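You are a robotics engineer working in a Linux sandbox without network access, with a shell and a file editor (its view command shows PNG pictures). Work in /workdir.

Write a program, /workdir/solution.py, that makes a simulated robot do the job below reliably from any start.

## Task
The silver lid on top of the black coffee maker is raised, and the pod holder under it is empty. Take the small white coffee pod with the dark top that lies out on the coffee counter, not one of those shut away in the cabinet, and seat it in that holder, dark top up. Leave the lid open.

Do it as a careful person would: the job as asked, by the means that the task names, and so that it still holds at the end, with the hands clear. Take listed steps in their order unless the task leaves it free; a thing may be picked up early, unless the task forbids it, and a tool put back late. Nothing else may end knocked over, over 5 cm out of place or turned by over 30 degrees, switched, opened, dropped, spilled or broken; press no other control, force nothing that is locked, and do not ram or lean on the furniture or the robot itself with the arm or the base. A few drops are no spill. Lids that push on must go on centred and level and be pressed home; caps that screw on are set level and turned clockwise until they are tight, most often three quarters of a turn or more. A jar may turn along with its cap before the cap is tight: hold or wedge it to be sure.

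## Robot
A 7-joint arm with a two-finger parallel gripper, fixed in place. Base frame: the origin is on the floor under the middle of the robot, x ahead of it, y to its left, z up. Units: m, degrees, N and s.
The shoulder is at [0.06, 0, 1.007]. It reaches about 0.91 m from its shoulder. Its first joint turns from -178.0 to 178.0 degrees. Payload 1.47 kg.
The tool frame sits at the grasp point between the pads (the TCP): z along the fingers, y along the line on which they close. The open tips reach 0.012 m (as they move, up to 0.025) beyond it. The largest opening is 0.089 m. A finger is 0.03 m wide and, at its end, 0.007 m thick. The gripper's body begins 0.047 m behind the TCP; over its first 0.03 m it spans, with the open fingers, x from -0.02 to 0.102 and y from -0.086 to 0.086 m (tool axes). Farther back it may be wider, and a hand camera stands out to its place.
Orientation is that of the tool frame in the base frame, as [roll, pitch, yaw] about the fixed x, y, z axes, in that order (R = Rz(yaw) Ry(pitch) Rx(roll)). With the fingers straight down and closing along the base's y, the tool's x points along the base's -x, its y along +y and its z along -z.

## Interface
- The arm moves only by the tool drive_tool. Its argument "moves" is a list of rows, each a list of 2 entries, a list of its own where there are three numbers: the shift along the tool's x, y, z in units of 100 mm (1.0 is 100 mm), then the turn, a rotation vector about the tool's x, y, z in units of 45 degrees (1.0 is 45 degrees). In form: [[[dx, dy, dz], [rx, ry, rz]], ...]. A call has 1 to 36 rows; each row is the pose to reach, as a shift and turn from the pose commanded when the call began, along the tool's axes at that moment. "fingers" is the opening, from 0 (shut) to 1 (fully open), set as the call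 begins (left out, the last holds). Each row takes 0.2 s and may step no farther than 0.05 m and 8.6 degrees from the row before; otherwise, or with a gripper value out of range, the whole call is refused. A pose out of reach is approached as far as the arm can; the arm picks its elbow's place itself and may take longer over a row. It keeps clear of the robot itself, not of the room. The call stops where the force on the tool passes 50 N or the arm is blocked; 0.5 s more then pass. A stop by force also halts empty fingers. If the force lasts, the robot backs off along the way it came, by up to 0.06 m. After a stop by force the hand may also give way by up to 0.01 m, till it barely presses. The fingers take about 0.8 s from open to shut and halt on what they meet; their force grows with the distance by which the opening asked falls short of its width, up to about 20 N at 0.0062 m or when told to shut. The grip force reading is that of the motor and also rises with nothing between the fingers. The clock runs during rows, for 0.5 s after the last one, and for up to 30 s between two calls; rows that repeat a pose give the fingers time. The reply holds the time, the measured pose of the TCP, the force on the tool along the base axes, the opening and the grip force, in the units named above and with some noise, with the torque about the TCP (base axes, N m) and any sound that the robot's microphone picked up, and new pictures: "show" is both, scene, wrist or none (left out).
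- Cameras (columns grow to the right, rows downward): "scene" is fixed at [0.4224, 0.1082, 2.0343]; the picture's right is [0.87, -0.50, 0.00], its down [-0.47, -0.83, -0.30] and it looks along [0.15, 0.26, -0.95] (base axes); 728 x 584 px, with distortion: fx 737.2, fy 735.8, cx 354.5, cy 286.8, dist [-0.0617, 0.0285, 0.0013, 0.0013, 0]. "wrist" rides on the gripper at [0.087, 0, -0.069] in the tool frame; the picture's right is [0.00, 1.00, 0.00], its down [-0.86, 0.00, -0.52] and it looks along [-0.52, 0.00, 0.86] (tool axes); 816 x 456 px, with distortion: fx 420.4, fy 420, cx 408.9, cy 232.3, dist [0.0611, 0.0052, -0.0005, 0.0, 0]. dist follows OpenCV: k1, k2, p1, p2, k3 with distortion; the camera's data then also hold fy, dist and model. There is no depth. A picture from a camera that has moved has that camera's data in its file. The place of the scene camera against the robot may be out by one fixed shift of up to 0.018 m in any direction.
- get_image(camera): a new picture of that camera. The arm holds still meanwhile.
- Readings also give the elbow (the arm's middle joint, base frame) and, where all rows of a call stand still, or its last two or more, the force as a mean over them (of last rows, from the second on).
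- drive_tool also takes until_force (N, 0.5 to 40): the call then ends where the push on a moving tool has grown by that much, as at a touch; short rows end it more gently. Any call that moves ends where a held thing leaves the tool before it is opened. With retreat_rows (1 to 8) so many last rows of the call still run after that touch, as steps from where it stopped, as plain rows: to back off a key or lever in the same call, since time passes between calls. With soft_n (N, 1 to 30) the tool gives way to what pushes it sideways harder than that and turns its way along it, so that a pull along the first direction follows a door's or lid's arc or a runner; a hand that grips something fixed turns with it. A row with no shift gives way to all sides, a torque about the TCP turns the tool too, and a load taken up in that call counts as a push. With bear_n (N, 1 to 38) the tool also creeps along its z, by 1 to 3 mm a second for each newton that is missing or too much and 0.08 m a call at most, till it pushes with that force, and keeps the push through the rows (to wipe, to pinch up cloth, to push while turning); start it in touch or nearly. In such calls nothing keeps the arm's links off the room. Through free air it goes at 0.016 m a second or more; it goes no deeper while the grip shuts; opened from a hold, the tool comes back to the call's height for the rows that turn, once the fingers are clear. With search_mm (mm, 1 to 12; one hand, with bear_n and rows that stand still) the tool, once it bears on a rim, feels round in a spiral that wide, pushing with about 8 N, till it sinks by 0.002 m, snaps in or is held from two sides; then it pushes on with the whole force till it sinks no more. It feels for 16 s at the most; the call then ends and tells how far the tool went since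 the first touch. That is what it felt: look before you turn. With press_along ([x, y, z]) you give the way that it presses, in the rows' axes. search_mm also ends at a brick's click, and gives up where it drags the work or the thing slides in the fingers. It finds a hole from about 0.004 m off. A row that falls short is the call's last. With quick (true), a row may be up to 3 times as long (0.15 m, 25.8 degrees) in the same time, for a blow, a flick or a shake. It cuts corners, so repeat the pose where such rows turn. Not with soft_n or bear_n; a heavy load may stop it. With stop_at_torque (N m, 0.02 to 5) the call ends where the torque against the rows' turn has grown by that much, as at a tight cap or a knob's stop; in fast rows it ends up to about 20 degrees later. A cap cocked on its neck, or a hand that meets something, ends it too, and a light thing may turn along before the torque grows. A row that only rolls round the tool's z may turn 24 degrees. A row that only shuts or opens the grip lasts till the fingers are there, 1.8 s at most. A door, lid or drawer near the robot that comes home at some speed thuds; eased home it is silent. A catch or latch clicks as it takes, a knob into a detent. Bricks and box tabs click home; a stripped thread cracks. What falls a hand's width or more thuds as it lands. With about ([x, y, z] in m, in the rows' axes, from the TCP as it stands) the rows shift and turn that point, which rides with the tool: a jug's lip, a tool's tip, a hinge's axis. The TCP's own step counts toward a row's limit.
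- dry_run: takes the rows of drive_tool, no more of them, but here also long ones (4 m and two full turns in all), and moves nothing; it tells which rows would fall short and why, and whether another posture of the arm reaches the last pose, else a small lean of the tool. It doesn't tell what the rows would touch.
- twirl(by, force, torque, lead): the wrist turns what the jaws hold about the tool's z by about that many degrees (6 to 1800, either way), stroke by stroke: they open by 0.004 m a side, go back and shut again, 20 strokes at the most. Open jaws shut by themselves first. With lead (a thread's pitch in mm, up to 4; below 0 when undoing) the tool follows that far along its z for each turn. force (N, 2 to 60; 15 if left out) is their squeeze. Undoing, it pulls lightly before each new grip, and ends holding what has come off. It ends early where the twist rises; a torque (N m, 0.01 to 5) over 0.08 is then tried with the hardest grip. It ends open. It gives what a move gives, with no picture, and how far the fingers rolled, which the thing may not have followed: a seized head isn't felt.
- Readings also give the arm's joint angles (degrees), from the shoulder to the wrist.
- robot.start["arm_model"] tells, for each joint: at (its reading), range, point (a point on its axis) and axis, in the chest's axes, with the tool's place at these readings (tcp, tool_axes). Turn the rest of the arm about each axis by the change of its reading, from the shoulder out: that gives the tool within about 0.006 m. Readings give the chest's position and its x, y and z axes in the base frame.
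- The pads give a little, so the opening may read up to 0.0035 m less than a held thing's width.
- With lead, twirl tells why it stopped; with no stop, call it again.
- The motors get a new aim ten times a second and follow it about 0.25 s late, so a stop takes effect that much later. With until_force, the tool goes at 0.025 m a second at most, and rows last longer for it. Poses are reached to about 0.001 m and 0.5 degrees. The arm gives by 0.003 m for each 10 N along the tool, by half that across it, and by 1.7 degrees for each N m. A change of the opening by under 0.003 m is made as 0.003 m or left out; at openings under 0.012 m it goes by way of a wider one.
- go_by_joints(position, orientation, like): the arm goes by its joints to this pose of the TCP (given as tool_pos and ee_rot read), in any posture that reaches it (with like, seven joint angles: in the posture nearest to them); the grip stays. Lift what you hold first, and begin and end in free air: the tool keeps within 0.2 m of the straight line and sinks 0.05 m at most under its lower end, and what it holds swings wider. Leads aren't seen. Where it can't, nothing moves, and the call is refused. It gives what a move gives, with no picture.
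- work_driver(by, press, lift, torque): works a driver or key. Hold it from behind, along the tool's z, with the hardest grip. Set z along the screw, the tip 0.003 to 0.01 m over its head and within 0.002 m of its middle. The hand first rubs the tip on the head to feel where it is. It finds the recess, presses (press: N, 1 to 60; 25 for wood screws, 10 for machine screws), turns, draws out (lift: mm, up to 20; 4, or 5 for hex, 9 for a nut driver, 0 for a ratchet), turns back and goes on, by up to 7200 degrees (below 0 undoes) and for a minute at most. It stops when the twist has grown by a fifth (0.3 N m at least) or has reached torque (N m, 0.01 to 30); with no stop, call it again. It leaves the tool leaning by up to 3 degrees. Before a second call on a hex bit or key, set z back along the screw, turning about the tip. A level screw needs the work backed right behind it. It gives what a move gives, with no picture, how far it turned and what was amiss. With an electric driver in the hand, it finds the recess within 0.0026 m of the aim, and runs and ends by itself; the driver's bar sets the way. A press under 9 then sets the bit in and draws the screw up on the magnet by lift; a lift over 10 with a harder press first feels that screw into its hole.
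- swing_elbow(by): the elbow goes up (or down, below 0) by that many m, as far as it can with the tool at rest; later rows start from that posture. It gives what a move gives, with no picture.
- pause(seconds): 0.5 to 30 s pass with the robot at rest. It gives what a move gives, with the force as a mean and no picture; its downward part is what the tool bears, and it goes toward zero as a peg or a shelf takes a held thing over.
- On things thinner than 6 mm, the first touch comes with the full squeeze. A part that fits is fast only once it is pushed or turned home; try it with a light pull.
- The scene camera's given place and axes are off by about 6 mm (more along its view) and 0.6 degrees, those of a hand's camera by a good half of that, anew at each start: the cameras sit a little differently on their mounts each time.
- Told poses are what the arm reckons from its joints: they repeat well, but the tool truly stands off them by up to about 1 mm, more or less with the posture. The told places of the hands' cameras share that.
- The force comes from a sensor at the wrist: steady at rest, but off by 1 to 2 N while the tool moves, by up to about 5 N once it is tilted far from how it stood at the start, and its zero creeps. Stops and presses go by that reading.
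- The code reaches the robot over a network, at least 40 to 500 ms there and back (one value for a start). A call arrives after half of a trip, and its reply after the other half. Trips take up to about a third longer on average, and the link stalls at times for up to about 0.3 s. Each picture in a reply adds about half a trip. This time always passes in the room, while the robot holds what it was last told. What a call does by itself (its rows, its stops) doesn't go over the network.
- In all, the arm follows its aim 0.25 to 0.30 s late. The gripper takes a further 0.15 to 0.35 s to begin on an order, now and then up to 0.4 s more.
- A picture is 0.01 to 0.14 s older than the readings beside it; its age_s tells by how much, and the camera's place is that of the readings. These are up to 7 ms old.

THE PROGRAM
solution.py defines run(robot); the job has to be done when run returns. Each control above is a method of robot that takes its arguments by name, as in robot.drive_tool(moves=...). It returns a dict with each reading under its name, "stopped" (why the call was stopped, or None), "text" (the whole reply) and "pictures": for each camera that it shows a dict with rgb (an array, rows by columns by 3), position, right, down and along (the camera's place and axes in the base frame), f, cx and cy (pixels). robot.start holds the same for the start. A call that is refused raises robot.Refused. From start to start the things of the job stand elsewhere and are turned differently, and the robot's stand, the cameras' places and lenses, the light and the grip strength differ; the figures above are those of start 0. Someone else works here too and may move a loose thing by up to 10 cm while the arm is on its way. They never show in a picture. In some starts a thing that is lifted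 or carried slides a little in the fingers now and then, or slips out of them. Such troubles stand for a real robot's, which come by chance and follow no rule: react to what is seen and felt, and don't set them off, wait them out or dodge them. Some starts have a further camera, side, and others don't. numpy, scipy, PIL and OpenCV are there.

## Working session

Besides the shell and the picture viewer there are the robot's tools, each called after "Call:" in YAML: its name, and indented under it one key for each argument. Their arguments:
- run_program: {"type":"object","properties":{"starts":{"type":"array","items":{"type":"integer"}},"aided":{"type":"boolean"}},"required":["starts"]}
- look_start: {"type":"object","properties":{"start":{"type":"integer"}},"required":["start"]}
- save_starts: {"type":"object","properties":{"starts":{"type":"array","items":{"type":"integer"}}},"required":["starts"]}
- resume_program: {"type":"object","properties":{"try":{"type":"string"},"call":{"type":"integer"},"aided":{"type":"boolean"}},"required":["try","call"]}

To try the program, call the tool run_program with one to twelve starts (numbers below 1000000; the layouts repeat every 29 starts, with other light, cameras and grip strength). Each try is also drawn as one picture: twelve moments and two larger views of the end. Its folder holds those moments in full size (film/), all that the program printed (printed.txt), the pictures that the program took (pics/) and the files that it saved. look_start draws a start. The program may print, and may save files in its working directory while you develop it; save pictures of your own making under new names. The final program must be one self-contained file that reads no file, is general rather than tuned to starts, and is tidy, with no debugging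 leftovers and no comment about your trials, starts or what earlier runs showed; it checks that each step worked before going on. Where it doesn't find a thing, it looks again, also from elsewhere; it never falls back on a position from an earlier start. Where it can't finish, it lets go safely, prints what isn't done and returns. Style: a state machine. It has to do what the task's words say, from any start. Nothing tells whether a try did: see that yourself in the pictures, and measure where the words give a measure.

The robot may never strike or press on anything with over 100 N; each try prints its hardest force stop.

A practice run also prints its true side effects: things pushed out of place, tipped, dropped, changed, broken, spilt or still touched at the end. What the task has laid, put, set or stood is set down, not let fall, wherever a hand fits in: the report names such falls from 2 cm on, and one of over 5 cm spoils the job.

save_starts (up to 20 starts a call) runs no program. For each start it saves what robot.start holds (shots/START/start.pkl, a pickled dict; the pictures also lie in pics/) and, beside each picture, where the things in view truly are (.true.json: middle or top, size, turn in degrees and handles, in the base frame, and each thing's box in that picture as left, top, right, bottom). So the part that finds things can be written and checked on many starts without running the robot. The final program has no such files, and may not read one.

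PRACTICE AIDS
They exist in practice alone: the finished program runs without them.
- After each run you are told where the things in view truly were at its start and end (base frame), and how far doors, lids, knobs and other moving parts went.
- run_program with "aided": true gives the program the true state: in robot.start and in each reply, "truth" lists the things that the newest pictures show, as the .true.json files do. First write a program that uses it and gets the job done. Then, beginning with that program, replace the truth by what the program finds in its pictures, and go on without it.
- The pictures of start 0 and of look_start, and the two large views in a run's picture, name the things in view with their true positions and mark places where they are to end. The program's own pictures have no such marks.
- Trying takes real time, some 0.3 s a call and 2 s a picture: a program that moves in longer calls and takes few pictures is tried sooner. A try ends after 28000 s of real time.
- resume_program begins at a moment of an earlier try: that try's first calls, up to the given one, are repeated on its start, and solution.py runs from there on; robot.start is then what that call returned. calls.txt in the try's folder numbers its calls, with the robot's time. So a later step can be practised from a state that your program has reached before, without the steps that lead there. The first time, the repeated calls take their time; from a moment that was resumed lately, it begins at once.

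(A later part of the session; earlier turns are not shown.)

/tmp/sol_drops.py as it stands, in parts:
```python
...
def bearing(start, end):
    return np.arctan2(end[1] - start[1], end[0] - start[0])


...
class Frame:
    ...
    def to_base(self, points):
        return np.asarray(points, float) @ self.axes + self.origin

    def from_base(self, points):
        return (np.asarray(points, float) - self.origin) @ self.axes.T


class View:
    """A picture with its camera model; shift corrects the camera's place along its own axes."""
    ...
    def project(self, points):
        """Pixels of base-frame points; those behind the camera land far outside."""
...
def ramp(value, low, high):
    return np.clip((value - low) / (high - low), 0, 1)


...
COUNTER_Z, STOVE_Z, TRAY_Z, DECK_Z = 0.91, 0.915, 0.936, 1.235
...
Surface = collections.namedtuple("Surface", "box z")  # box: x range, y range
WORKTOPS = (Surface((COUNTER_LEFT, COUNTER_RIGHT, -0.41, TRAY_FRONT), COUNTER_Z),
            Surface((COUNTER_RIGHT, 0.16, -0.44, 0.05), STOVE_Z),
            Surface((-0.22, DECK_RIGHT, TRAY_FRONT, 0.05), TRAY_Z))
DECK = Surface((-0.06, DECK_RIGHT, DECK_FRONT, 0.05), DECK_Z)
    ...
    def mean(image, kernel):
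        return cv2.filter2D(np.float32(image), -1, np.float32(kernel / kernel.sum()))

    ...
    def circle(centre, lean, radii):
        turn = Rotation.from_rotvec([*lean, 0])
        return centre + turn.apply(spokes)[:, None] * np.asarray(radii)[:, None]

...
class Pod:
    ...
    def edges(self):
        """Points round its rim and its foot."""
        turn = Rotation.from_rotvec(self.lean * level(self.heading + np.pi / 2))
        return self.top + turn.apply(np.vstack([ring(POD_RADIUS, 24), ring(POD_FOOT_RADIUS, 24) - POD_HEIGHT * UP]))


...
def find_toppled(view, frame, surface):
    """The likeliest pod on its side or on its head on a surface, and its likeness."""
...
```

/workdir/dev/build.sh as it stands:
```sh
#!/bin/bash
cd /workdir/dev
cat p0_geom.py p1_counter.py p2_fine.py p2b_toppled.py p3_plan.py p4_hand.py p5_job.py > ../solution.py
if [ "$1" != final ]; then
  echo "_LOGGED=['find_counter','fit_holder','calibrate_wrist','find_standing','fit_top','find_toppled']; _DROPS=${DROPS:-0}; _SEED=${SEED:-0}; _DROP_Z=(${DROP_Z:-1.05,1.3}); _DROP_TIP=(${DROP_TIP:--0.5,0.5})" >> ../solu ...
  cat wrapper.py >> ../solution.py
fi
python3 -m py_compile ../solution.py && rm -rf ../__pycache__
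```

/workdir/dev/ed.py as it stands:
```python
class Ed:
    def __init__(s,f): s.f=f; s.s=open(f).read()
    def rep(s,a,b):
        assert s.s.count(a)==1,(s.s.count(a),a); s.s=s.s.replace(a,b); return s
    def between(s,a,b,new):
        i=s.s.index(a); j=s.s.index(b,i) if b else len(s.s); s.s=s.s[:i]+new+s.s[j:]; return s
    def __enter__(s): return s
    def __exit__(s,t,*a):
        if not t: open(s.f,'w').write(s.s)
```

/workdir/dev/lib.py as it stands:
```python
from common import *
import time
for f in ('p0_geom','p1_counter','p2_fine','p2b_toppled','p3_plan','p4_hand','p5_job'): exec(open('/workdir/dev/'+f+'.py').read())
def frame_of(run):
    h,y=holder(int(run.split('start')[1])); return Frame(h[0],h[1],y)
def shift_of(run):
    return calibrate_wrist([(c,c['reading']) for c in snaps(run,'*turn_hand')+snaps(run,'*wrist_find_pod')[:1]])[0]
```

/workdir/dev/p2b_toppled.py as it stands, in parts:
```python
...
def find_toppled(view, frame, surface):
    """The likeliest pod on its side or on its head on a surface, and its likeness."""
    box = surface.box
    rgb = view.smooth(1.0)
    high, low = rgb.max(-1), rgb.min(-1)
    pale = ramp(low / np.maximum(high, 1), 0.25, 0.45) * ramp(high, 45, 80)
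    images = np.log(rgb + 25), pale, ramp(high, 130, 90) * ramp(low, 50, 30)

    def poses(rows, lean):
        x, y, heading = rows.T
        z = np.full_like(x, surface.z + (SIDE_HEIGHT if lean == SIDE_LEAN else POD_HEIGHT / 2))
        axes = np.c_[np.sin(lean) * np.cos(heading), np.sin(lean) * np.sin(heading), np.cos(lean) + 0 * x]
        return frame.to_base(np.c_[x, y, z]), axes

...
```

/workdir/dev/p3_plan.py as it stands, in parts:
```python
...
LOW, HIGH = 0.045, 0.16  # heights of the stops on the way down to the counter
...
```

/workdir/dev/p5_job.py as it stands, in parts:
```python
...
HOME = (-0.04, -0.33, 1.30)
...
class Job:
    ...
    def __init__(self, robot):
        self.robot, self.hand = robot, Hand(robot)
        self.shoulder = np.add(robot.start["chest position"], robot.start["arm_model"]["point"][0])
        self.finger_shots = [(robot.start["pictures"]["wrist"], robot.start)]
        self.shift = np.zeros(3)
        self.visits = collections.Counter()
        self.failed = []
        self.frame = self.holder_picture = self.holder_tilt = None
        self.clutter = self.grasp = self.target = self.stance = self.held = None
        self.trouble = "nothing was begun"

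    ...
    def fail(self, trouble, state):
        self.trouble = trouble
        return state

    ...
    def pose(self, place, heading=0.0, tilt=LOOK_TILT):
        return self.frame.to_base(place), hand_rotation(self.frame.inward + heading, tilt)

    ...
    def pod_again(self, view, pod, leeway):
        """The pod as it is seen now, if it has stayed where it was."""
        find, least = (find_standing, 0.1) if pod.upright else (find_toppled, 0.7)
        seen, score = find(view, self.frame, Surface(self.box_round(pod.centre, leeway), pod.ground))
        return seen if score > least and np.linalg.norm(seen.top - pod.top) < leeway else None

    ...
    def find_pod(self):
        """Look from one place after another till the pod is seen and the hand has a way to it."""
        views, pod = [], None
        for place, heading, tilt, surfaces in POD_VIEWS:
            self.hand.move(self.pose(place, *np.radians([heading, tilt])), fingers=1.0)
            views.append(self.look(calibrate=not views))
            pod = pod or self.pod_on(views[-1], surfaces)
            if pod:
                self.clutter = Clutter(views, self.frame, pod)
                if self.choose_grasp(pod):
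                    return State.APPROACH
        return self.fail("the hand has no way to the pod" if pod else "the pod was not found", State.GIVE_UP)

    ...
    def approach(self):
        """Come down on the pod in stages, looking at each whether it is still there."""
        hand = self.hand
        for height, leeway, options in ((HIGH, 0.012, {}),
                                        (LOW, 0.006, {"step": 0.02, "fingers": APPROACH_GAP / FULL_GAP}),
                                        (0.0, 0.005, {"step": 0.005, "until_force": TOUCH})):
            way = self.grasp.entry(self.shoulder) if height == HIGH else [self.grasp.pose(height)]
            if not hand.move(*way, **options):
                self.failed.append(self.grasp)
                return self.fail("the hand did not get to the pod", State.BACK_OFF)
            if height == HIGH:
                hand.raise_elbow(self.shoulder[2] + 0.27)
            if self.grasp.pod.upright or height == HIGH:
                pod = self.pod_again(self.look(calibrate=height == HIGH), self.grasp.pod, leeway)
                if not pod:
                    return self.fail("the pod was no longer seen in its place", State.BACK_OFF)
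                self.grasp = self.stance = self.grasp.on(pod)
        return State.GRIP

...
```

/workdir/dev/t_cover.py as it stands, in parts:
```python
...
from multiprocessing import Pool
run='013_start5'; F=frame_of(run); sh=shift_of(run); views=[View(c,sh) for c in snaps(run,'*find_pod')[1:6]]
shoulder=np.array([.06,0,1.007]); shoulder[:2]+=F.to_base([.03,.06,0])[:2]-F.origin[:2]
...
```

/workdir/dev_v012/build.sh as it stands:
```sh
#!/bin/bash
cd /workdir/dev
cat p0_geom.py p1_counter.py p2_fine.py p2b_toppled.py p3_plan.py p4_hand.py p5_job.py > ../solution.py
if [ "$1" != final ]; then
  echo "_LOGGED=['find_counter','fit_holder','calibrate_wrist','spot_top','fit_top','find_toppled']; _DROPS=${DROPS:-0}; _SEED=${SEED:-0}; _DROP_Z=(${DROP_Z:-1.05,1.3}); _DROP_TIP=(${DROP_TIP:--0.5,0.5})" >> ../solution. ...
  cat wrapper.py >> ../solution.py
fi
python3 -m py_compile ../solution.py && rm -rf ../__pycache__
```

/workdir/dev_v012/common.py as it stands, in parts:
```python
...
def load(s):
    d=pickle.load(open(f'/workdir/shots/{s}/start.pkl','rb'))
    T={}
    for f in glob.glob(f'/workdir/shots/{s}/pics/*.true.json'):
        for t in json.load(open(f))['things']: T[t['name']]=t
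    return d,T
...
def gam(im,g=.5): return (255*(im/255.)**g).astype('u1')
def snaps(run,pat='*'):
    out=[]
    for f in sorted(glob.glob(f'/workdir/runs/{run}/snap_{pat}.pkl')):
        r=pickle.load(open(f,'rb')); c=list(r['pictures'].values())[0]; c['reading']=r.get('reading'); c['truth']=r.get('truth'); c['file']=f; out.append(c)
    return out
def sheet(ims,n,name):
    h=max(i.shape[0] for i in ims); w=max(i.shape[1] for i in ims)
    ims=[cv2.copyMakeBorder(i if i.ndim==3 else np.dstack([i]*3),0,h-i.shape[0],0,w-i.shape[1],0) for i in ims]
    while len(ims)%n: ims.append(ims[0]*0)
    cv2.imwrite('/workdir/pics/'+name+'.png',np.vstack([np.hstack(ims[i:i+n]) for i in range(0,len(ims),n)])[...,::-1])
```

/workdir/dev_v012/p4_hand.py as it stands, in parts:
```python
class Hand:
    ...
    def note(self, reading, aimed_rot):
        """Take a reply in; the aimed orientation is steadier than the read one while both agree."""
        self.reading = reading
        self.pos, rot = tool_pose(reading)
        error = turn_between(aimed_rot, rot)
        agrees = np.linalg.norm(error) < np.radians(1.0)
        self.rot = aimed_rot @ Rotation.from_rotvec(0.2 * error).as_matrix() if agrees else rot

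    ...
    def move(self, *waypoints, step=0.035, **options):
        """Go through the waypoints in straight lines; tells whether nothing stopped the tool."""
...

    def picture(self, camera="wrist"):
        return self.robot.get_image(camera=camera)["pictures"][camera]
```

```bash
cd /workdir/dev && python3 - <<'E'
from common import *
ims=[]
for run,pat,idx in (('015_start1','*approach',(8,9,10,11)),('015_start3','*find_pod',(2,)),('015_start4','*find_pod',(1,2)),('015_start0','*find_pod',(1,))):
    a=snaps(run,pat)
    for i in idx:
        im=cv2.resize(gam(a[i]['rgb'],.7),None,fx=.5,fy=.5,interpolation=cv2.INTER_AREA); cv2.putText(im,run[4:]+' '+a[i]['file'].split('snap_')[1][:-4],(2,222),0,.4,(0,255,0),1); ims.append(im)
sheet(ims,4,'t')
E
```

```text
(no output)
```

View /workdir/pics/t.png

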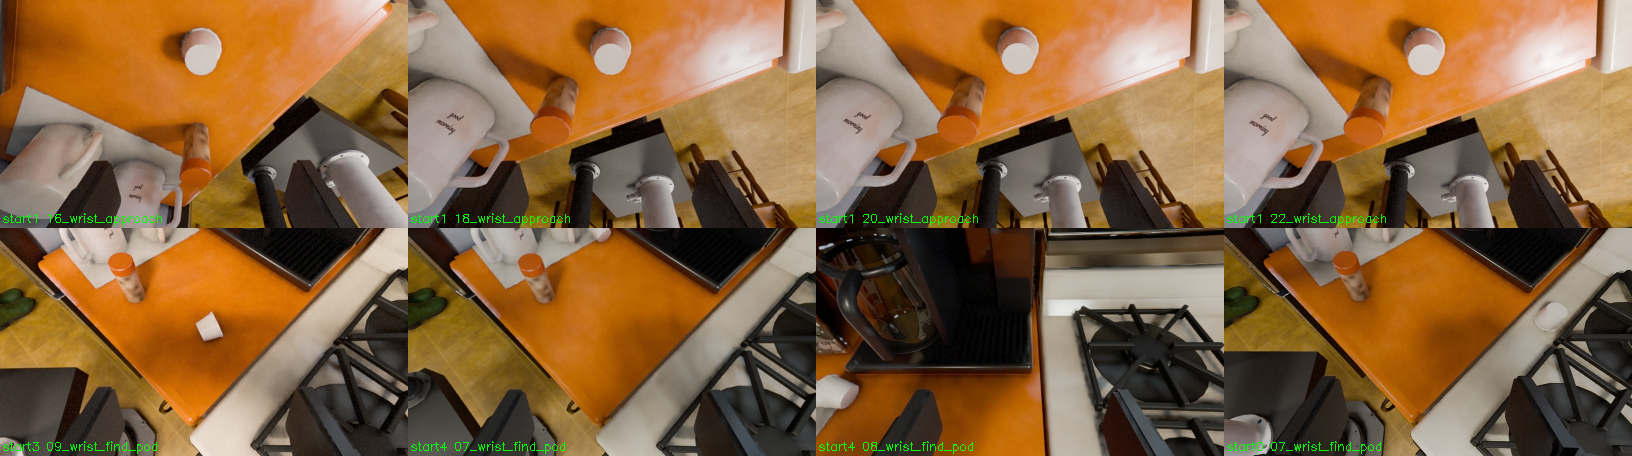

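```bash
cd /workdir && python3 -c "
import pickle,numpy as np;d=pickle.load(open('shots/0/start.pkl','rb'));m=d['arm_model'];print(m['range']);print(np.round(m['point'],3).tolist())"; for s in 3 1; do echo == $s; awk '/^[A-Z_]+$/{st=$0} / q \[/{match($0,/q \[[^]]*\]/); q=substr($0,RSTART,RLENGTH); if(st=="FIND_POD"||st=="SET_DOWN"||(st=="APPROACH"&&last!=st)) print st,q; last=st}' runs/015_start$s/log.txt | head -24 | paste - - - | cut -c1-170; done; grep -m3 "joint 5, 6" runs/015_start3/log.txt | cut -c1-200
```

```text
[[-175.0, 175.0], [-116.0, 118.0], [-175.0, 175.0], [-3.0, 181.0], [-175.0, 175.0], [-95.0, 178.0], [-175.0, 175.0]]
[[0.06, 0.0, 0.0], [0.06, 0.0, 0.0], [0.024, 0.209, 0.202], [0.057, 0.183, 0.234], [0.271, 0.034, 0.469], [0.271, 0.034, 0.469], [0.327, -0.018, 0.372]]
== 3
FIND_POD q [71, -37, -71, 112, 22, 79, -91]	APPROACH q [40, -52, -35, 147, 26, 50, -72]	FIND_POD q [75, -45, -70, 112, 14, 77, -84]
APPROACH q [52, 10, -25, 84, 7, 94, 25]	SET_DOWN q [-42, -20, 59, 163, -28, -44, 31]	FIND_POD q [-34, 26, 21, 77, -134, -94, 73]
APPROACH q [-83, -33, 73, 98, -125, -65, 138]	SET_DOWN q [-74, -31, 74, 121, -118, -47, 124]	FIND_POD q [-55, 38, 62, 73, -155, -87, 89]
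APPROACH q [-79, -36, 66, 103, -124, -67, 134]	SET_DOWN q [-76, -33, 74, 121, -116, -49, 122]	FIND_POD q [-56, 37, 62, 74, -155, -86, 88]
APPROACH q [-80, -39, 65, 104, -120, -69, 132]	SET_DOWN q [-77, -37, 73, 122, -112, -52, 119]	FIND_POD q [-57, 38, 64, 74, -157, -86, 90]
APPROACH q [-81, -45, 63, 104, -118, -72, 139]	SET_DOWN q [-78, -41, 72, 123, -108, -56, 118]	FIND_POD q [-53, 34, 54, 74, -150, -88, 85]
APPROACH q [-77, -39, 64, 103, -125, -66, 143]	SET_DOWN q [-74, -31, 74, 122, -118, -47, 123]	FIND_POD q [-55, 36, 60, 74, -154, -87, 87]
APPROACH q [-79, -44, 63, 104, -120, -70, 139]	SET_DOWN q [-78, -38, 73, 122, -111, -53, 119]	FIND_POD q [-57, 39, 66, 73, -158, -86, 91]
== 1
FIND_POD q [16, 12, 17, 90, 52, 94, -106]	APPROACH q [28, -29, 32, 142, 107, 49, -110]	FIND_POD q [7, 12, 27, 91, 50, 93, -105]
APPROACH q [22, 4, 40, 112, 72, 56, -104]	SET_DOWN q [54, 26, 20, 78, -5, 83, 28]	FIND_POD q [20, 11, 12, 90, 53, 95, -107]
APPROACH q [42, 14, 36, 81, -13, 82, -144]	SET_DOWN q [48, -6, 23, 131, 175, 10, -173]	FIND_POD q [34, 11, -4, 90, 55, 97, -108]
APPROACH q [45, -30, 18, 145, 113, 29, -114]	FIND_POD q [35, 11, -5, 90, 55, 97, -108]	APPROACH q [70, 33, 8, 49, 0, 104, 46]
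FIND_POD q [34, 11, -4, 90, 55, 97, -108]	APPROACH q [68, 20, 15, 69, -3, 98, 18]	FIND_POD q [35, 11, -6, 90, 56, 97, -108]
APPROACH q [66, 20, 18, 68, -4, 98, 18]	FIND_POD q [33, 11, -2, 90, 55, 96, -108]	APPROACH q [68, 20, 15, 68, -4, 99, 18]
FIND_POD q [35, 11, -5, 90, 55, 97, -108]	APPROACH q [66, 21, 18, 68, -4, 99, 18]	FIND_POD q [33, 11, -2, 90, 55, 96, -108]
APPROACH q [67, 20, 17, 68, -4, 98, 18]	FIND_POD q [34, 11, -4, 90, 55, 97, -108]	APPROACH q [64, 21, 20, 68, -5, 99, 18]
   48 dry would fall short: row 1, 2 (row 1: joint 5, 6 at its end (1 is at the shoulder); short by 0.043 m and 21.0 deg
   70 dry would fall short: row 1, 2 (row 1: joint 5, 6 at its end (1 is at the shoulder); short by 0.031 m and 17.0 deg
   92 dry would fall short: row 1, 2 (row 1: joint 5, 6 at its end (1 is at the shoulder); short by 0.032 m and 16.0 deg
```

```bash
cd /workdir/dev && for d in ../runs/00[89]_start* ../runs/012_start*; do awk '/^FIND_POD/{f=1} f&&/ q \[/{match($0,/q \[[^]]*\]/); printf "%s ", substr($0,RSTART+2,RLENGTH-2); exit}' $d/log.txt; done | tr -d ' ' | sed 's/\]/] /g'; echo
cat > t_top2.py <<'E'
from lib import *
import sys,re
from multiprocessing import Pool
def cases():
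    for d in sorted(glob.glob('/workdir/runs/01[35]_start*')):
        run=d.split('/')[-1]; F=frame_of(run); sh=shift_of(run); last=[]
        for c in snaps(run):
            tr=[t for t in c['truth'] or [] if t['name']=='coffee pod']
            if tr and tr[0]['tilt']>40 and ('find_pod' in c['file'] or 'approach' in c['file']):
                key=(tuple(np.round(np.array(tr[0]['centre'])/.03)),tuple(np.round(np.array(c['position'])/.05)))
                if key not in last: last.append(key); yield run,c['file'],sh,np.array(tr[0]['centre']),tr[0]['tilt']
def one(a):
    run,f,sh,p,tilt=a; F=frame_of(run); v=View(list(pickle.load(open(f,'rb'))['pictures'].values())[0],sh); q=F.from_base(p)
    g=TRAY_Z if q[2]>.945 else STOVE_Z if q[0]>.078 else COUNTER_Z
    pod,l=find_toppled(v,F,Surface((q[0]-.012,q[0]+.012,q[1]-.012,q[1]+.012),g))
    return run[4:],f.split('snap_')[1][:2],np.round(q*1000)[:2],tilt,round(l,2),pod and round(np.degrees(pod.lean)),pod and round(1000*np.linalg.norm(pod.centre-p),1)
R=[one(a) for a in cases()]
print(len(R),np.percentile([r[4] for r in R],[10,25,50]),np.percentile([r[6] or 0 for r in R],[50,90]))
for r in R:
    if r[4]<.85 or r[6]>5 or abs(r[5]-r[3])>30: print(*r)
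E
python3 t_top2.py; grep find_toppled ../runs/015_start0/log.txt | cut -c19-80 | paste - - - | cut -c1-200
```

```text
[19,10,14,92,53,94,-107] [-12,6,-15,96,52,105,-115] [73,-38,-73,110,22,80,-91] [25,1,10,103,55,91,-107] [-21,10,1,92,53,100,-111] [57,-33,-59,119,30,79,-94] [-20,1,3,102,54,97,-111] [38,-8,1,113,57,86,-106] [-14,2,-3,101,54,98,-111] [-8,-4,-14,106,51,101,-113] [-20,1,3,102,54,97,-110] [71,-53,-68,113,9,82,-82] [-15,5,-11,96,52,105,-115] [-21,1,4,103,54,97,-111] [48,-11,-64,108,44,94,-109] [77,-77,-58,124,-11,77,-59] [43,3,-62,101,56,99,-112] [85,-36,-86,99,21,85,-93] [-22,1,6,102,54,97,-111] [77,-49,-76,103,10,86,-86] [1,-8,-28,110,47,104,-116] [-13,1,-4,102,54,97,-111] [-21,2,4,101,54,97,-111] [70,-52,-68,113,9,81,-82] 
65 [0.408 0.84  0.97 ] [2.   7.74]
start0 10 [   9. -306.] 77 0.83 77 3.2
start10 07 [ 93. -11.] 77 0.92 77 8.1
start10 08 [ 93. -11.] 77 0.87 77 7.2
start10 09 [ 93. -11.] 77 0.97 77 8.3
start10 10 [ 93. -11.] 77 0.8 77 8.9
start10 11 [ 93. -11.] 77 0.45 77 8.6
start10 12 [ 93. -11.] 77 0.7 77 1.2
start4 07 [-32.  37.] 180 0.27 77 18.2
start4 10 [-32.  37.] 180 0.0 None None
start4 11 [-32.  37.] 180 0.28 77 17.5
start4 12 [-32.  37.] 180 0.0 None None
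start7 14 [ -45. -197.] 77 0.5 77 9.6
start7 27 [ -34. -267.] 77 0.77 77 2.0
start7 39 [  -0. -293.] 77 0.78 77 2.1
start7 47 [  -0. -293.] 77 0.78 77 2.5
start1 18 [ -95. -287.] 180 0.85 77 3.0
start3 10 [ -10. -270.] 77 0.84 77 1.6
start4 07 [-214. -115.] 71 0.37 77 7.1
start4 08 [-214. -115.] 71 0.75 77 3.0
start4 09 [-214. -115.] 71 0.38 77 6.5
start4 12 [-214. -115.] 71 0.0 None None
start6 22 [  -5. -262.] 77 0.84 77 1.7
 (('Pod', [0.1832, 0.3608, 0.93], 77, 34), 0.6149) 0.6s	 (('Pod', [0.659, 0.1933, 0.935], 77, 35), 0.5985) 0.5s	 (('Pod', [0.6479, 0.2914, 0.956], 77, -133), 0.475) 0.2s
 (('Pod', [0.4108, 0.4383, 0.93], 77, -175), 0.4463) 0.2s	 (('Pod', [0.6671, 0.2044, 0.9315], 180, 0), 0.7135) 0.3s	 (('Pod', [0.5358, 0.4903, 0.956], 77, -85), 0.4845) 0.2s
 (('Pod', [0.4242, 0.0376, 0.93], 77, -129), 0.6087) 0.3s	 (('Pod', [0.6155, 0.1843, 0.935], 77, 7), 0.6465) 0.5s	 (('Pod', [0.7032, 0.317, 0.956], 77, -140), 0.3291) 0.2s
 (('Pod', [0.193, 0.3519, 0.93], 77, 59), 0.6119) 0.7s	 (('Pod', [0.6478, 0.2333, 0.935], 77, -64), 0.7164) 0.4s	 (('Pod', [0.6522, 0.2838, 0.956], 77, 167), 0.4447) 0.2s
 (('Pod', [0.4069, 0.4454, 0.93], 77, 45), 0.6094) 0.4s	 (('Pod', [0.4516, -0.0402, 0.935], 77, -56), 0.683) 0.4s	 (('Pod', [0.6445, 0.279, 0.956], 77, -154), 0.3495) 0.2s
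 (('Pod', [0.6903, 0.3426, 1.255], 77, -44), 0.7596) 0.2s		
```

```bash
cd /workdir/dev && python3 - <<'E'
from ed import Ed
with Ed('p2b_toppled.py') as e:
    e.rep('0.25, 0.45) * ramp(high, 45, 80)','0.18, 0.33) * ramp(high, 45, 80)')
with Ed('p4_hand.py') as e:
    e.rep('''    def picture(self''','''    def wound_up(self):
        """Whether the wrist has flipped, or the upper arm has twisted towards its stops."""
        joints = self.reading["joint angles"]
        return joints[5] < 0 or max(abs(joints[0]), abs(joints[2])) > 110

    def unwind(self, outward):
        """Take the posture with the elbow up and no joint twisted, and leave the tool where it is."""
        posture = [np.degrees(outward), -20, 0, 110, 0, 50, 0]
        try:
            reading = self.robot.go_by_joints(position=self.reading["tool_pos"], orientation=self.reading["ee_rot"],
                                              like=posture)
            self.note(reading, self.rot)
        except self.robot.Refused:
            pass

    def picture(self''')
with Ed('p5_job.py') as e:
    e.rep('''            self.hand.move(self.pose(place, *np.radians([heading, tilt])), fingers=1.0)
''','''            pose = self.pose(place, *np.radians([heading, tilt]))
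            self.hand.move(pose, fingers=1.0)
            if not views and self.hand.wound_up():
                outward = bearing(self.shoulder, self.frame.to_base(HOME))
                self.hand.move(self.pose(HOME, outward - self.frame.inward, np.radians(30)))
                self.hand.unwind(outward)
                self.hand.move(pose)
''')
    e.rep('else (find_toppled, 0.7)','else (find_toppled, 0.5)')
    e.rep('if self.grasp.pod.upright or height == HIGH:','if self.grasp.pod.upright or height > 0:')
    e.rep('''                    return self.fail("the pod was no longer''','''                    self.failed.append(self.grasp)
                    return self.fail("the pod was no longer''')
    e.rep('self.trouble = "nothing was begun"','self.trouble = "it could not be stood up for a grip that suits the holder"')
E
python3 t_top2.py; cat > t_false.py <<'E'
from lib import *
R={}
for d in sorted(glob.glob('/workdir/runs/01[235]_start*')):
    run=d.split('/')[-1]; F=frame_of(run); sh=shift_of(run); last=[]
    for c in snaps(run,'*find_pod'):
        key=tuple(np.round(np.array(c['position'])/.05))
        if key in last: continue
        last.append(key); v=View(c,sh); tr=[t['centre'] for t in c['truth'] or [] if t['name']=='coffee pod']
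        if not tr and last[1:]==[]: continue
        for k,S in enumerate(WORKTOPS+(DECK,)):
            if (k==3)!=(c['position'][2]>1.4): continue
            pod,l=find_toppled(v,F,S)
            if pod and (not tr or np.linalg.norm(pod.centre-tr[0])>.03): R.setdefault(k,[]).append((round(l,2),run[4:],c['file'].split('snap_')[1][:2],bool(tr)))
for k in R: print(k,len(R[k]),sorted(R[k])[::-1][:5])
E
python3 t_false.py
```

```text
65 [0.42 0.84 0.97] [2.   8.22]
start0 10 [   9. -306.] 77 0.83 77 3.2
start10 07 [ 93. -11.] 77 0.92 77 8.1
start10 08 [ 93. -11.] 77 0.87 77 7.2
start10 09 [ 93. -11.] 77 0.97 77 8.3
start10 10 [ 93. -11.] 77 0.8 77 8.9
start10 11 [ 93. -11.] 77 0.45 77 8.6
start10 12 [ 93. -11.] 77 0.72 77 18.2
start4 07 [-32.  37.] 180 0.27 77 18.2
start4 10 [-32.  37.] 180 0.0 None None
start4 11 [-32.  37.] 180 0.28 77 17.5
start4 12 [-32.  37.] 180 0.0 None None
start7 14 [ -45. -197.] 77 0.5 77 9.6
start7 27 [ -34. -267.] 77 0.77 77 2.0
start7 39 [  -0. -293.] 77 0.78 77 2.1
start7 47 [  -0. -293.] 77 0.78 77 2.5
start3 10 [ -10. -270.] 77 0.84 77 1.6
start4 07 [-214. -115.] 71 0.37 77 7.1
start4 08 [-214. -115.] 71 0.75 77 3.0
start4 09 [-214. -115.] 71 0.4 77 6.5
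start4 12 [-214. -115.] 71 0.0 None None
start6 22 [  -5. -262.] 77 0.84 77 1.7
0 29 [(1.0, 'start1', '07', False), (0.79, 'start5', '09', True), (0.75, 'start5', '03', True), (0.75, 'start4', '03', True), (0.74, 'start4', '09', True)]
1 31 [(0.77, 'start5', '10', True), (0.72, 'start0', '10', False), (0.72, 'start0', '09', False), (0.71, 'start0', '08', False), (0.7, 'start10', '11', True)]
2 29 [(0.59, 'start7', '14', True), (0.59, 'start10', '08', True), (0.58, 'start5', '08', True), (0.57, 'start7', '03', True), (0.55, 'start0', '08', False)]
3 5 [(0.81, 'start5', '12', True), (0.77, 'start4', '12', True), (0.77, 'start4', '12', True), (0.76, 'start0', '12', False), (0.73, 'start10', '12', True)]
```

```bash
cd /workdir/dev && cat > t_show.py <<'E'
from lib import *
import sys
ims=[]
for a in sys.argv[1:]:
    run,i=a.split(':'); F=frame_of(run); sh=shift_of(run); c=snaps(run,i+'_*')[0]; v=View(c,sh)
    p=np.array([t for t in c['truth'] if t['name']=='coffee pod'][0]['centre']); q=F.from_base(p)
    g=TRAY_Z if q[2]>.945 else STOVE_Z if q[0]>.078 else COUNTER_Z
    pod,l=find_toppled(v,F,Surface((q[0]-.012,q[0]+.012,q[1]-.012,q[1]+.012),g)); im=c['rgb'].copy(); px=v.project(pod.edges())
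    x,y=np.clip(px.mean(0),60,[756,396]).astype(int); im=cv2.resize(im[y-60:y+60,x-60:x+60],None,fx=2,fy=2)
    for u in px: cv2.circle(im,tuple(np.int32(np.round((u-[x-60,y-60])*2+.5))),1,(0,255,0),-1)
    cv2.putText(im,'%s %.2f'%(a[4:],l),(2,12),0,.45,(0,255,0),1); ims.append(im)
sheet(ims,7,'t')
E
python3 t_show.py 013_start7:27 013_start7:39 013_start7:14 015_start3:10 015_start6:22 013_start0:10 015_start1:18
```

```text
(no output)
```

View /workdir/pics/t.png

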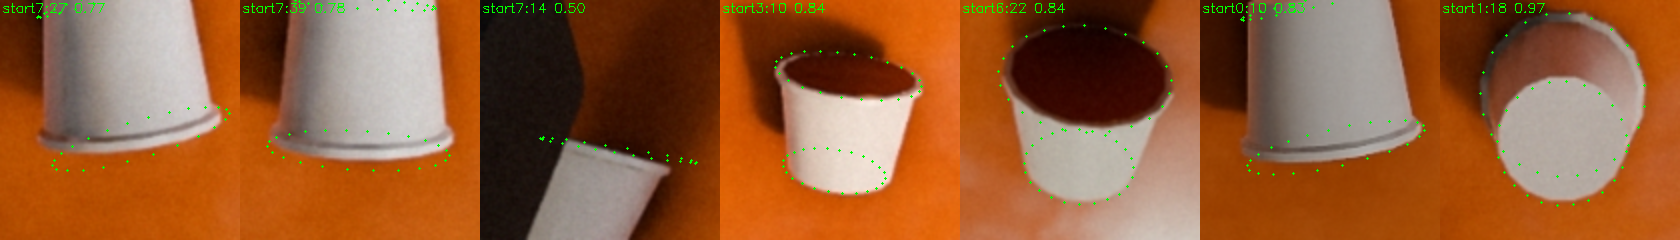

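```bash
cd /workdir/dev && sed -i 's/0.18, 0.33) \* ramp(high, 45, 80)/0.21, 0.38) * ramp(high, 45, 80)/' p2b_toppled.py && DROPS=3 DROP_Z=1.01,1.05 DROP_TIP=0.0,1.0 ./build.sh
```

```text
(no output)
```

Call:
run_program:
  starts: [1,3,0,8,9]
  aided: true

```text
start 1: the program ran to its end; ended at 457 s after 314 calls; force stops 0; side effects: none; picture: runs/016_start1/film.png
truly, at the start (base frame, m): coffee pod middle [0.17, 0.562, 0.926], turned -39.0 degrees; pod holder top [0.253, 0.819, 1.2], turned 0.0 degrees
truly, at the end (base frame, m): coffee pod middle [0.248, 0.53, 0.93], turned -21.0 degrees; pod holder top [0.253, 0.819, 1.2], turned 0.0 degrees; toothpick jar middle [0.08, 0.51, 0.953], turned 0.0 degrees; coffee stop key middle [0.11, 0.742, 1.239], slid to -0.0 (shut 0.0, open 0.003); cup key middle [0.08, 0.742, 1.239], slid to -0.0 (shut 0.0, open 0.003); filter drawer middle [0.102, 0.798, 1.177], slid to 0.0 (shut 0.0, open 0.125); pot key middle [0.05, 0.742, 1.239], slid to -0.0 (shut 0.0, open 0.003); front left burner grate middle [0.518, 0.56, 0.932], turned 0.0 degrees; coffee carafe middle [0.104, 0.807, 1.011], turned 100.0 degrees; oven light switch middle [0.373, 0.393, 0.828], slid to -0.0 (shut 0.0, open 0.014); tall mug middle [-0.059, 0.529, 0.974], turned -62.0 degrees; mug middle [-0.025, 0.657, 0.961], turned -25.0 degrees; drying mat middle [-0.05, 0.605, 0.911], turned -5.0 degrees; front left burner knob middle [0.445, 0.392, 0.838], turned to 0.0 degrees (shut 0.0, open 200.0); coffee maker middle [0.174, 0.875, 1.086], turned 0.0 degrees; back left burner grate middle [0.518, 0.785, 0.932], turned 0.0 degrees
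truly, parts that move: coffee stop key slides from 0 (shut) to 3 (open) mm: -0 at the start, -0 to -0 on the way, -0 at the end; cup key slides from 0 (shut) to 3 (open) mm: -0 at the start, -0 to -0 on the way, -0 at the end; pot key slides from 0 (shut) to 3 (open) mm: -0 at the start, -0 to -0 on the way, -0 at the end; filter drawer slides from 0 (shut) to 125 (open) mm: 0 at the start, 0 to 0 on the way, 0 at the end; pod lid turns from 0 (shut) to 85 (open) degrees: 85 at the start, 85 to 85 on the way, 85 at the end; oven timer dial turns from 0 (shut) to 270 (open) degrees: 0 at the start, 0 to 0 on the way, 0 at the end; oven light switch slides from 0 (shut) to 14 (open) mm: -0 at the start, -0 to -0 on the way, -0 at the end; front left burner knob turns from 0 (shut) to 200 (open) degrees: 0 at the start, 0 to 0 on the way, 0 at the end
Not done: the pod is not seated in the holder, because the pod was no longer seen in its place.
{'approach[the pod was no longer seen in i': 3, 'approach[the hand did not get to the pod': 1, 'give_up[the pod was no longer seen in it': 1} 10

start 3: the program ran to its end; ended at 494 s after 240 calls; force stops 0; side effects: none; picture: runs/016_start3/film.png
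truly, at the start (base frame, m): coffee pod middle [0.427, 0.163, 0.926], turned 43.0 degrees; pod holder top [0.687, 0.4, 1.2], turned -45.0 degrees; toothpick jar middle [0.346, 0.304, 0.953], turned -45.0 degrees; oven light switch middle [0.471, 0.014, 0.828], slid to -0.0 (shut 0.0, open 0.014); front left burner knob middle [0.521, -0.038, 0.838], turned to 0.0 degrees (shut 0.0, open 200.0)
truly, at the end (base frame, m): coffee pod middle [0.474, 0.202, 0.93], turned 98.0 degrees; pod holder top [0.687, 0.4, 1.2], turned -45.0 degrees; toothpick jar middle [0.346, 0.304, 0.953], turned -45.0 degrees; coffee stop key middle [0.531, 0.447, 1.239], slid to -0.0 (shut 0.0, open 0.003); cup key middle [0.51, 0.468, 1.239], slid to -0.0 (shut 0.0, open 0.003); filter drawer middle [0.566, 0.492, 1.177], slid to 0.0 (shut 0.0, open 0.125); pot key middle [0.489, 0.489, 1.239], slid to -0.0 (shut 0.0, open 0.003); front left burner grate middle [0.692, 0.03, 0.932], turned -45.0 degrees; coffee carafe middle [0.574, 0.497, 1.011], turned 55.0 degrees; tall mug middle [0.261, 0.416, 0.974], turned -107.0 degrees; mug middle [0.376, 0.482, 0.961], turned -70.0 degrees; drying mat middle [0.322, 0.463, 0.911], turned -50.0 degrees; front left burner knob middle [0.521, -0.038, 0.838], turned to 0.0 degrees (shut 0.0, open 200.0); coffee maker middle [0.671, 0.496, 1.086], turned -45.0 degrees; back left burner grate middle [0.851, 0.189, 0.932], turned -45.0 degrees; pod lid middle [0.726, 0.447, 1.323], turned to 85.0 degrees (shut 0.0, open 85.0)
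truly, parts that move: oven light switch slides from 0 (shut) to 14 (open) mm: -0 at the start, -0 to -0 on the way, -0 at the end; front left burner knob turns from 0 (shut) to 200 (open) degrees: 0 at the start, 0 to 0 on the way, 0 at the end; coffee stop key slides from 0 (shut) to 3 (open) mm: -0 at the start, -0 to -0 on the way, -0 at the end; cup key slides from 0 (shut) to 3 (open) mm: -0 at the start, -0 to -0 on the way, -0 at the end; pot key slides from 0 (shut) to 3 (open) mm: -0 at the start, -0 to -0 on the way, -0 at the end; filter drawer slides from 0 (shut) to 125 (open) mm: 0 at the start, 0 to 0 on the way, 0 at the end; pod lid turns from 0 (shut) to 85 (open) degrees: 85 at the start, 85 to 85 on the way, 85 at the end; oven timer dial turns from 0 (shut) to 270 (open) degrees: 0 at the start, 0 to 0 on the way, 0 at the end
Not done: the pod is not seated in the holder, because the pod was no longer seen in its place.
{'approach[the pod was no longer seen in i': 9, 'give_up[the pod was no longer seen in it': 1} 5

start 0: the program ran to its end; ended at 467 s after 289 calls; force stops 0; side effects: none; picture: runs/016_start0/film.png
truly, at the start (base frame, m): coffee pod middle [0.472, 0.158, 0.926], turned -158.0 degrees; pod holder top [0.652, 0.365, 1.2], turned -45.0 degrees; toothpick jar middle [0.311, 0.269, 0.953], turned -45.0 degrees; oven light switch middle [0.436, -0.021, 0.828], slid to -0.0 (shut 0.0, open 0.014); front left burner knob middle [0.486, -0.073, 0.838], turned to 0.0 degrees (shut 0.0, open 200.0); front left burner grate middle [0.656, -0.006, 0.932], turned -45.0 degrees
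truly, at the end (base frame, m): coffee pod middle [0.442, 0.164, 0.93], turned 120.0 degrees; pod holder top [0.652, 0.365, 1.2], turned -45.0 degrees; toothpick jar middle [0.311, 0.269, 0.953], turned -45.0 degrees; coffee stop key middle [0.496, 0.411, 1.239], slid to -0.0 (shut 0.0, open 0.003); cup key middle [0.475, 0.432, 1.239], slid to -0.0 (shut 0.0, open 0.003); filter drawer middle [0.531, 0.457, 1.177], slid to 0.0 (shut 0.0, open 0.125); pot key middle [0.454, 0.454, 1.239], slid to -0.0 (shut 0.0, open 0.003); front left burner grate middle [0.656, -0.006, 0.932], turned -45.0 degrees; coffee carafe middle [0.538, 0.462, 1.011], turned 55.0 degrees; mug middle [0.341, 0.447, 0.961], turned -70.0 degrees; tall mug middle [0.226, 0.38, 0.974], turned -107.0 degrees; drying mat middle [0.286, 0.428, 0.911], turned -50.0 degrees; coffee maker middle [0.636, 0.46, 1.086], turned -45.0 degrees; back left burner grate middle [0.815, 0.153, 0.932], turned -45.0 degrees; pod lid middle [0.691, 0.412, 1.323], turned to 85.0 degrees (shut 0.0, open 85.0); water tank middle [0.77, 0.431, 1.102], turned -45.0 degrees
truly, parts that move: oven light switch slides from 0 (shut) to 14 (open) mm: -0 at the start, -0 to -0 on the way, -0 at the end; front left burner knob turns from 0 (shut) to 200 (open) degrees: 0 at the start, 0 to 0 on the way, 0 at the end; coffee stop key slides from 0 (shut) to 3 (open) mm: -0 at the start, -0 to -0 on the way, -0 at the end; cup key slides from 0 (shut) to 3 (open) mm: -0 at the start, -0 to -0 on the way, -0 at the end; pot key slides from 0 (shut) to 3 (open) mm: -0 at the start, -0 to -0 on the way, -0 at the end; filter drawer slides from 0 (shut) to 125 (open) mm: 0 at the start, 0 to 0 on the way, 0 at the end; pod lid turns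 from 0 (shut) to 85 (open) degrees: 85 at the start, 85 to 85 on the way, 85 at the end; oven timer dial turns from 0 (shut) to 270 (open) degrees: 0 at the start, 0 to 0 on the way, 0 at the end
Not done: the pod is not seated in the holder, because the pod was no longer seen in its place.
{'set_down[the pod could not be turned]': 1, 'approach[the pod was no longer seen in i': 3, 'give_up[the pod was no longer seen in it': 1} 11

start 8: the program ran to its end; ended at 452 s after 304 calls; force stops 0; side effects: none; picture: runs/016_start8/film.png
truly, at the start (base frame, m): coffee pod middle [0.053, 0.638, 0.926], turned -62.0 degrees; pod holder top [0.153, 0.819, 1.2], turned 0.0 degrees
truly, at the end (base frame, m): coffee pod middle [0.143, 0.531, 0.93], turned 163.0 degrees; pod holder top [0.153, 0.819, 1.2], turned 0.0 degrees; toothpick jar middle [-0.02, 0.51, 0.953], turned 0.0 degrees; coffee stop key middle [0.01, 0.742, 1.239], slid to -0.0 (shut 0.0, open 0.003); cup key middle [-0.02, 0.742, 1.239], slid to -0.0 (shut 0.0, open 0.003); filter drawer middle [0.002, 0.798, 1.177], slid to 0.0 (shut 0.0, open 0.125); pot key middle [-0.05, 0.742, 1.239], slid to -0.0 (shut 0.0, open 0.003); front left burner grate middle [0.418, 0.56, 0.932], turned 0.0 degrees; coffee carafe middle [0.004, 0.807, 1.011], turned 100.0 degrees; mug middle [-0.125, 0.657, 0.961], turned -25.0 degrees; tall mug middle [-0.159, 0.529, 0.974], turned -62.0 degrees; drying mat middle [-0.15, 0.605, 0.911], turned -5.0 degrees; front left burner knob middle [0.345, 0.392, 0.838], turned to 0.0 degrees (shut 0.0, open 200.0); coffee maker middle [0.074, 0.875, 1.086], turned 0.0 degrees; pod lid middle [0.147, 0.88, 1.323], turned to 85.0 degrees (shut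 0.0, open 85.0); back left burner grate middle [0.418, 0.785, 0.932], turned 0.0 degrees
truly, parts that move: coffee stop key slides from 0 (shut) to 3 (open) mm: -0 at the start, -0 to -0 on the way, -0 at the end; cup key slides from 0 (shut) to 3 (open) mm: -0 at the start, -0 to -0 on the way, -0 at the end; pot key slides from 0 (shut) to 3 (open) mm: -0 at the start, -0 to -0 on the way, -0 at the end; filter drawer slides from 0 (shut) to 125 (open) mm: 0 at the start, 0 to 0 on the way, 0 at the end; pod lid turns from 0 (shut) to 85 (open) degrees: 85 at the start, 85 to 85 on the way, 85 at the end; oven timer dial turns from 0 (shut) to 270 (open) degrees: 0 at the start, 0 to 0 on the way, 0 at the end; oven light switch slides from 0 (shut) to 14 (open) mm: -0 at the start, -0 to -0 on the way, -0 at the end; front left burner knob turns from 0 (shut) to 200 (open) degrees: 0 at the start, 0 to 0 on the way, 0 at the end
Not done: the pod is not seated in the holder, because the pod was no longer seen in its place.
{'approach[the pod was no longer seen in i': 3, 'give_up[the pod was no longer seen in it': 1} 11

start 9: the program ran to its end; ended at 323 s after 215 calls; force stops 0; side effects: none; picture: runs/016_start9/film.png
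truly, at the start (base frame, m): coffee pod middle [0.489, 0.141, 0.926], turned 26.0 degrees; toothpick jar middle [0.346, 0.233, 0.953], turned -45.0 degrees; oven light switch middle [0.471, -0.056, 0.828], slid to -0.0 (shut 0.0, open 0.014); front left burner knob middle [0.521, -0.108, 0.838], turned to 0.0 degrees (shut 0.0, open 200.0)
truly, at the end (base frame, m): coffee pod middle [0.489, 0.159, 0.93], turned -95.0 degrees; toothpick jar middle [0.346, 0.233, 0.953], turned -45.0 degrees; coffee stop key middle [0.531, 0.376, 1.239], slid to -0.0 (shut 0.0, open 0.003); oven light switch middle [0.471, -0.056, 0.828], slid to -0.0 (shut 0.0, open 0.014); cup key middle [0.51, 0.397, 1.239], slid to -0.0 (shut 0.0, open 0.003); front left burner grate middle [0.692, -0.041, 0.932], turned -45.0 degrees; tall mug middle [0.261, 0.345, 0.974], turned -107.0 degrees; filter drawer middle [0.566, 0.422, 1.177], slid to 0.0 (shut 0.0, open 0.125); pot key middle [0.489, 0.418, 1.239], slid to -0.0 (shut 0.0, open 0.003); mug middle [0.376, 0.412, 0.961], turned -70.0 degrees; coffee carafe middle [0.574, 0.427, 1.011], turned 55.0 degrees; drying mat middle [0.322, 0.392, 0.911], turned -50.0 degrees; coffee maker middle [0.671, 0.425, 1.086], turned -45.0 degrees; back left burner grate middle [0.851, 0.118, 0.932], turned -45.0 degrees; pod lid middle [0.726, 0.377, 1.323], turned to 85.0 degrees (shut 0.0, open 85.0); coffee bag middle [0.462, 0.549, 1.0], turned -39.0 degrees
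truly, parts that move: oven light switch slides from 0 (shut) to 14 (open) mm: -0 at the start, -0 to -0 on the way, -0 at the end; front left burner knob turns from 0 (shut) to 200 (open) degrees: 0 at the start, 0 to 0 on the way, 0 at the end; coffee stop key slides from 0 (shut) to 3 (open) mm: -0 at the start, -0 to -0 on the way, -0 at the end; cup key slides from 0 (shut) to 3 (open) mm: -0 at the start, -0 to -0 on the way, -0 at the end; pot key slides from 0 (shut) to 3 (open) mm: -0 at the start, -0 to -0 on the way, -0 at the end; filter drawer slides from 0 (shut) to 125 (open) mm: 0 at the start, 0 to 0 on the way, 0 at the end; pod lid turns from 0 (shut) to 85 (open) degrees: 85 at the start, 85 to 85 on the way, 85 at the end; oven timer dial turns from 0 (shut) to 270 (open) degrees: 0 at the start, 0 to 0 on the way, 0 at the end
Not done: the pod is not seated in the holder, because the pod was no longer seen in its place.
{'grip[the pod slipped out of the fingers]': 3, 'approach[the pod was no longer seen in i': 9, 'give_up[the pod was no longer seen in it': 1} 2
```

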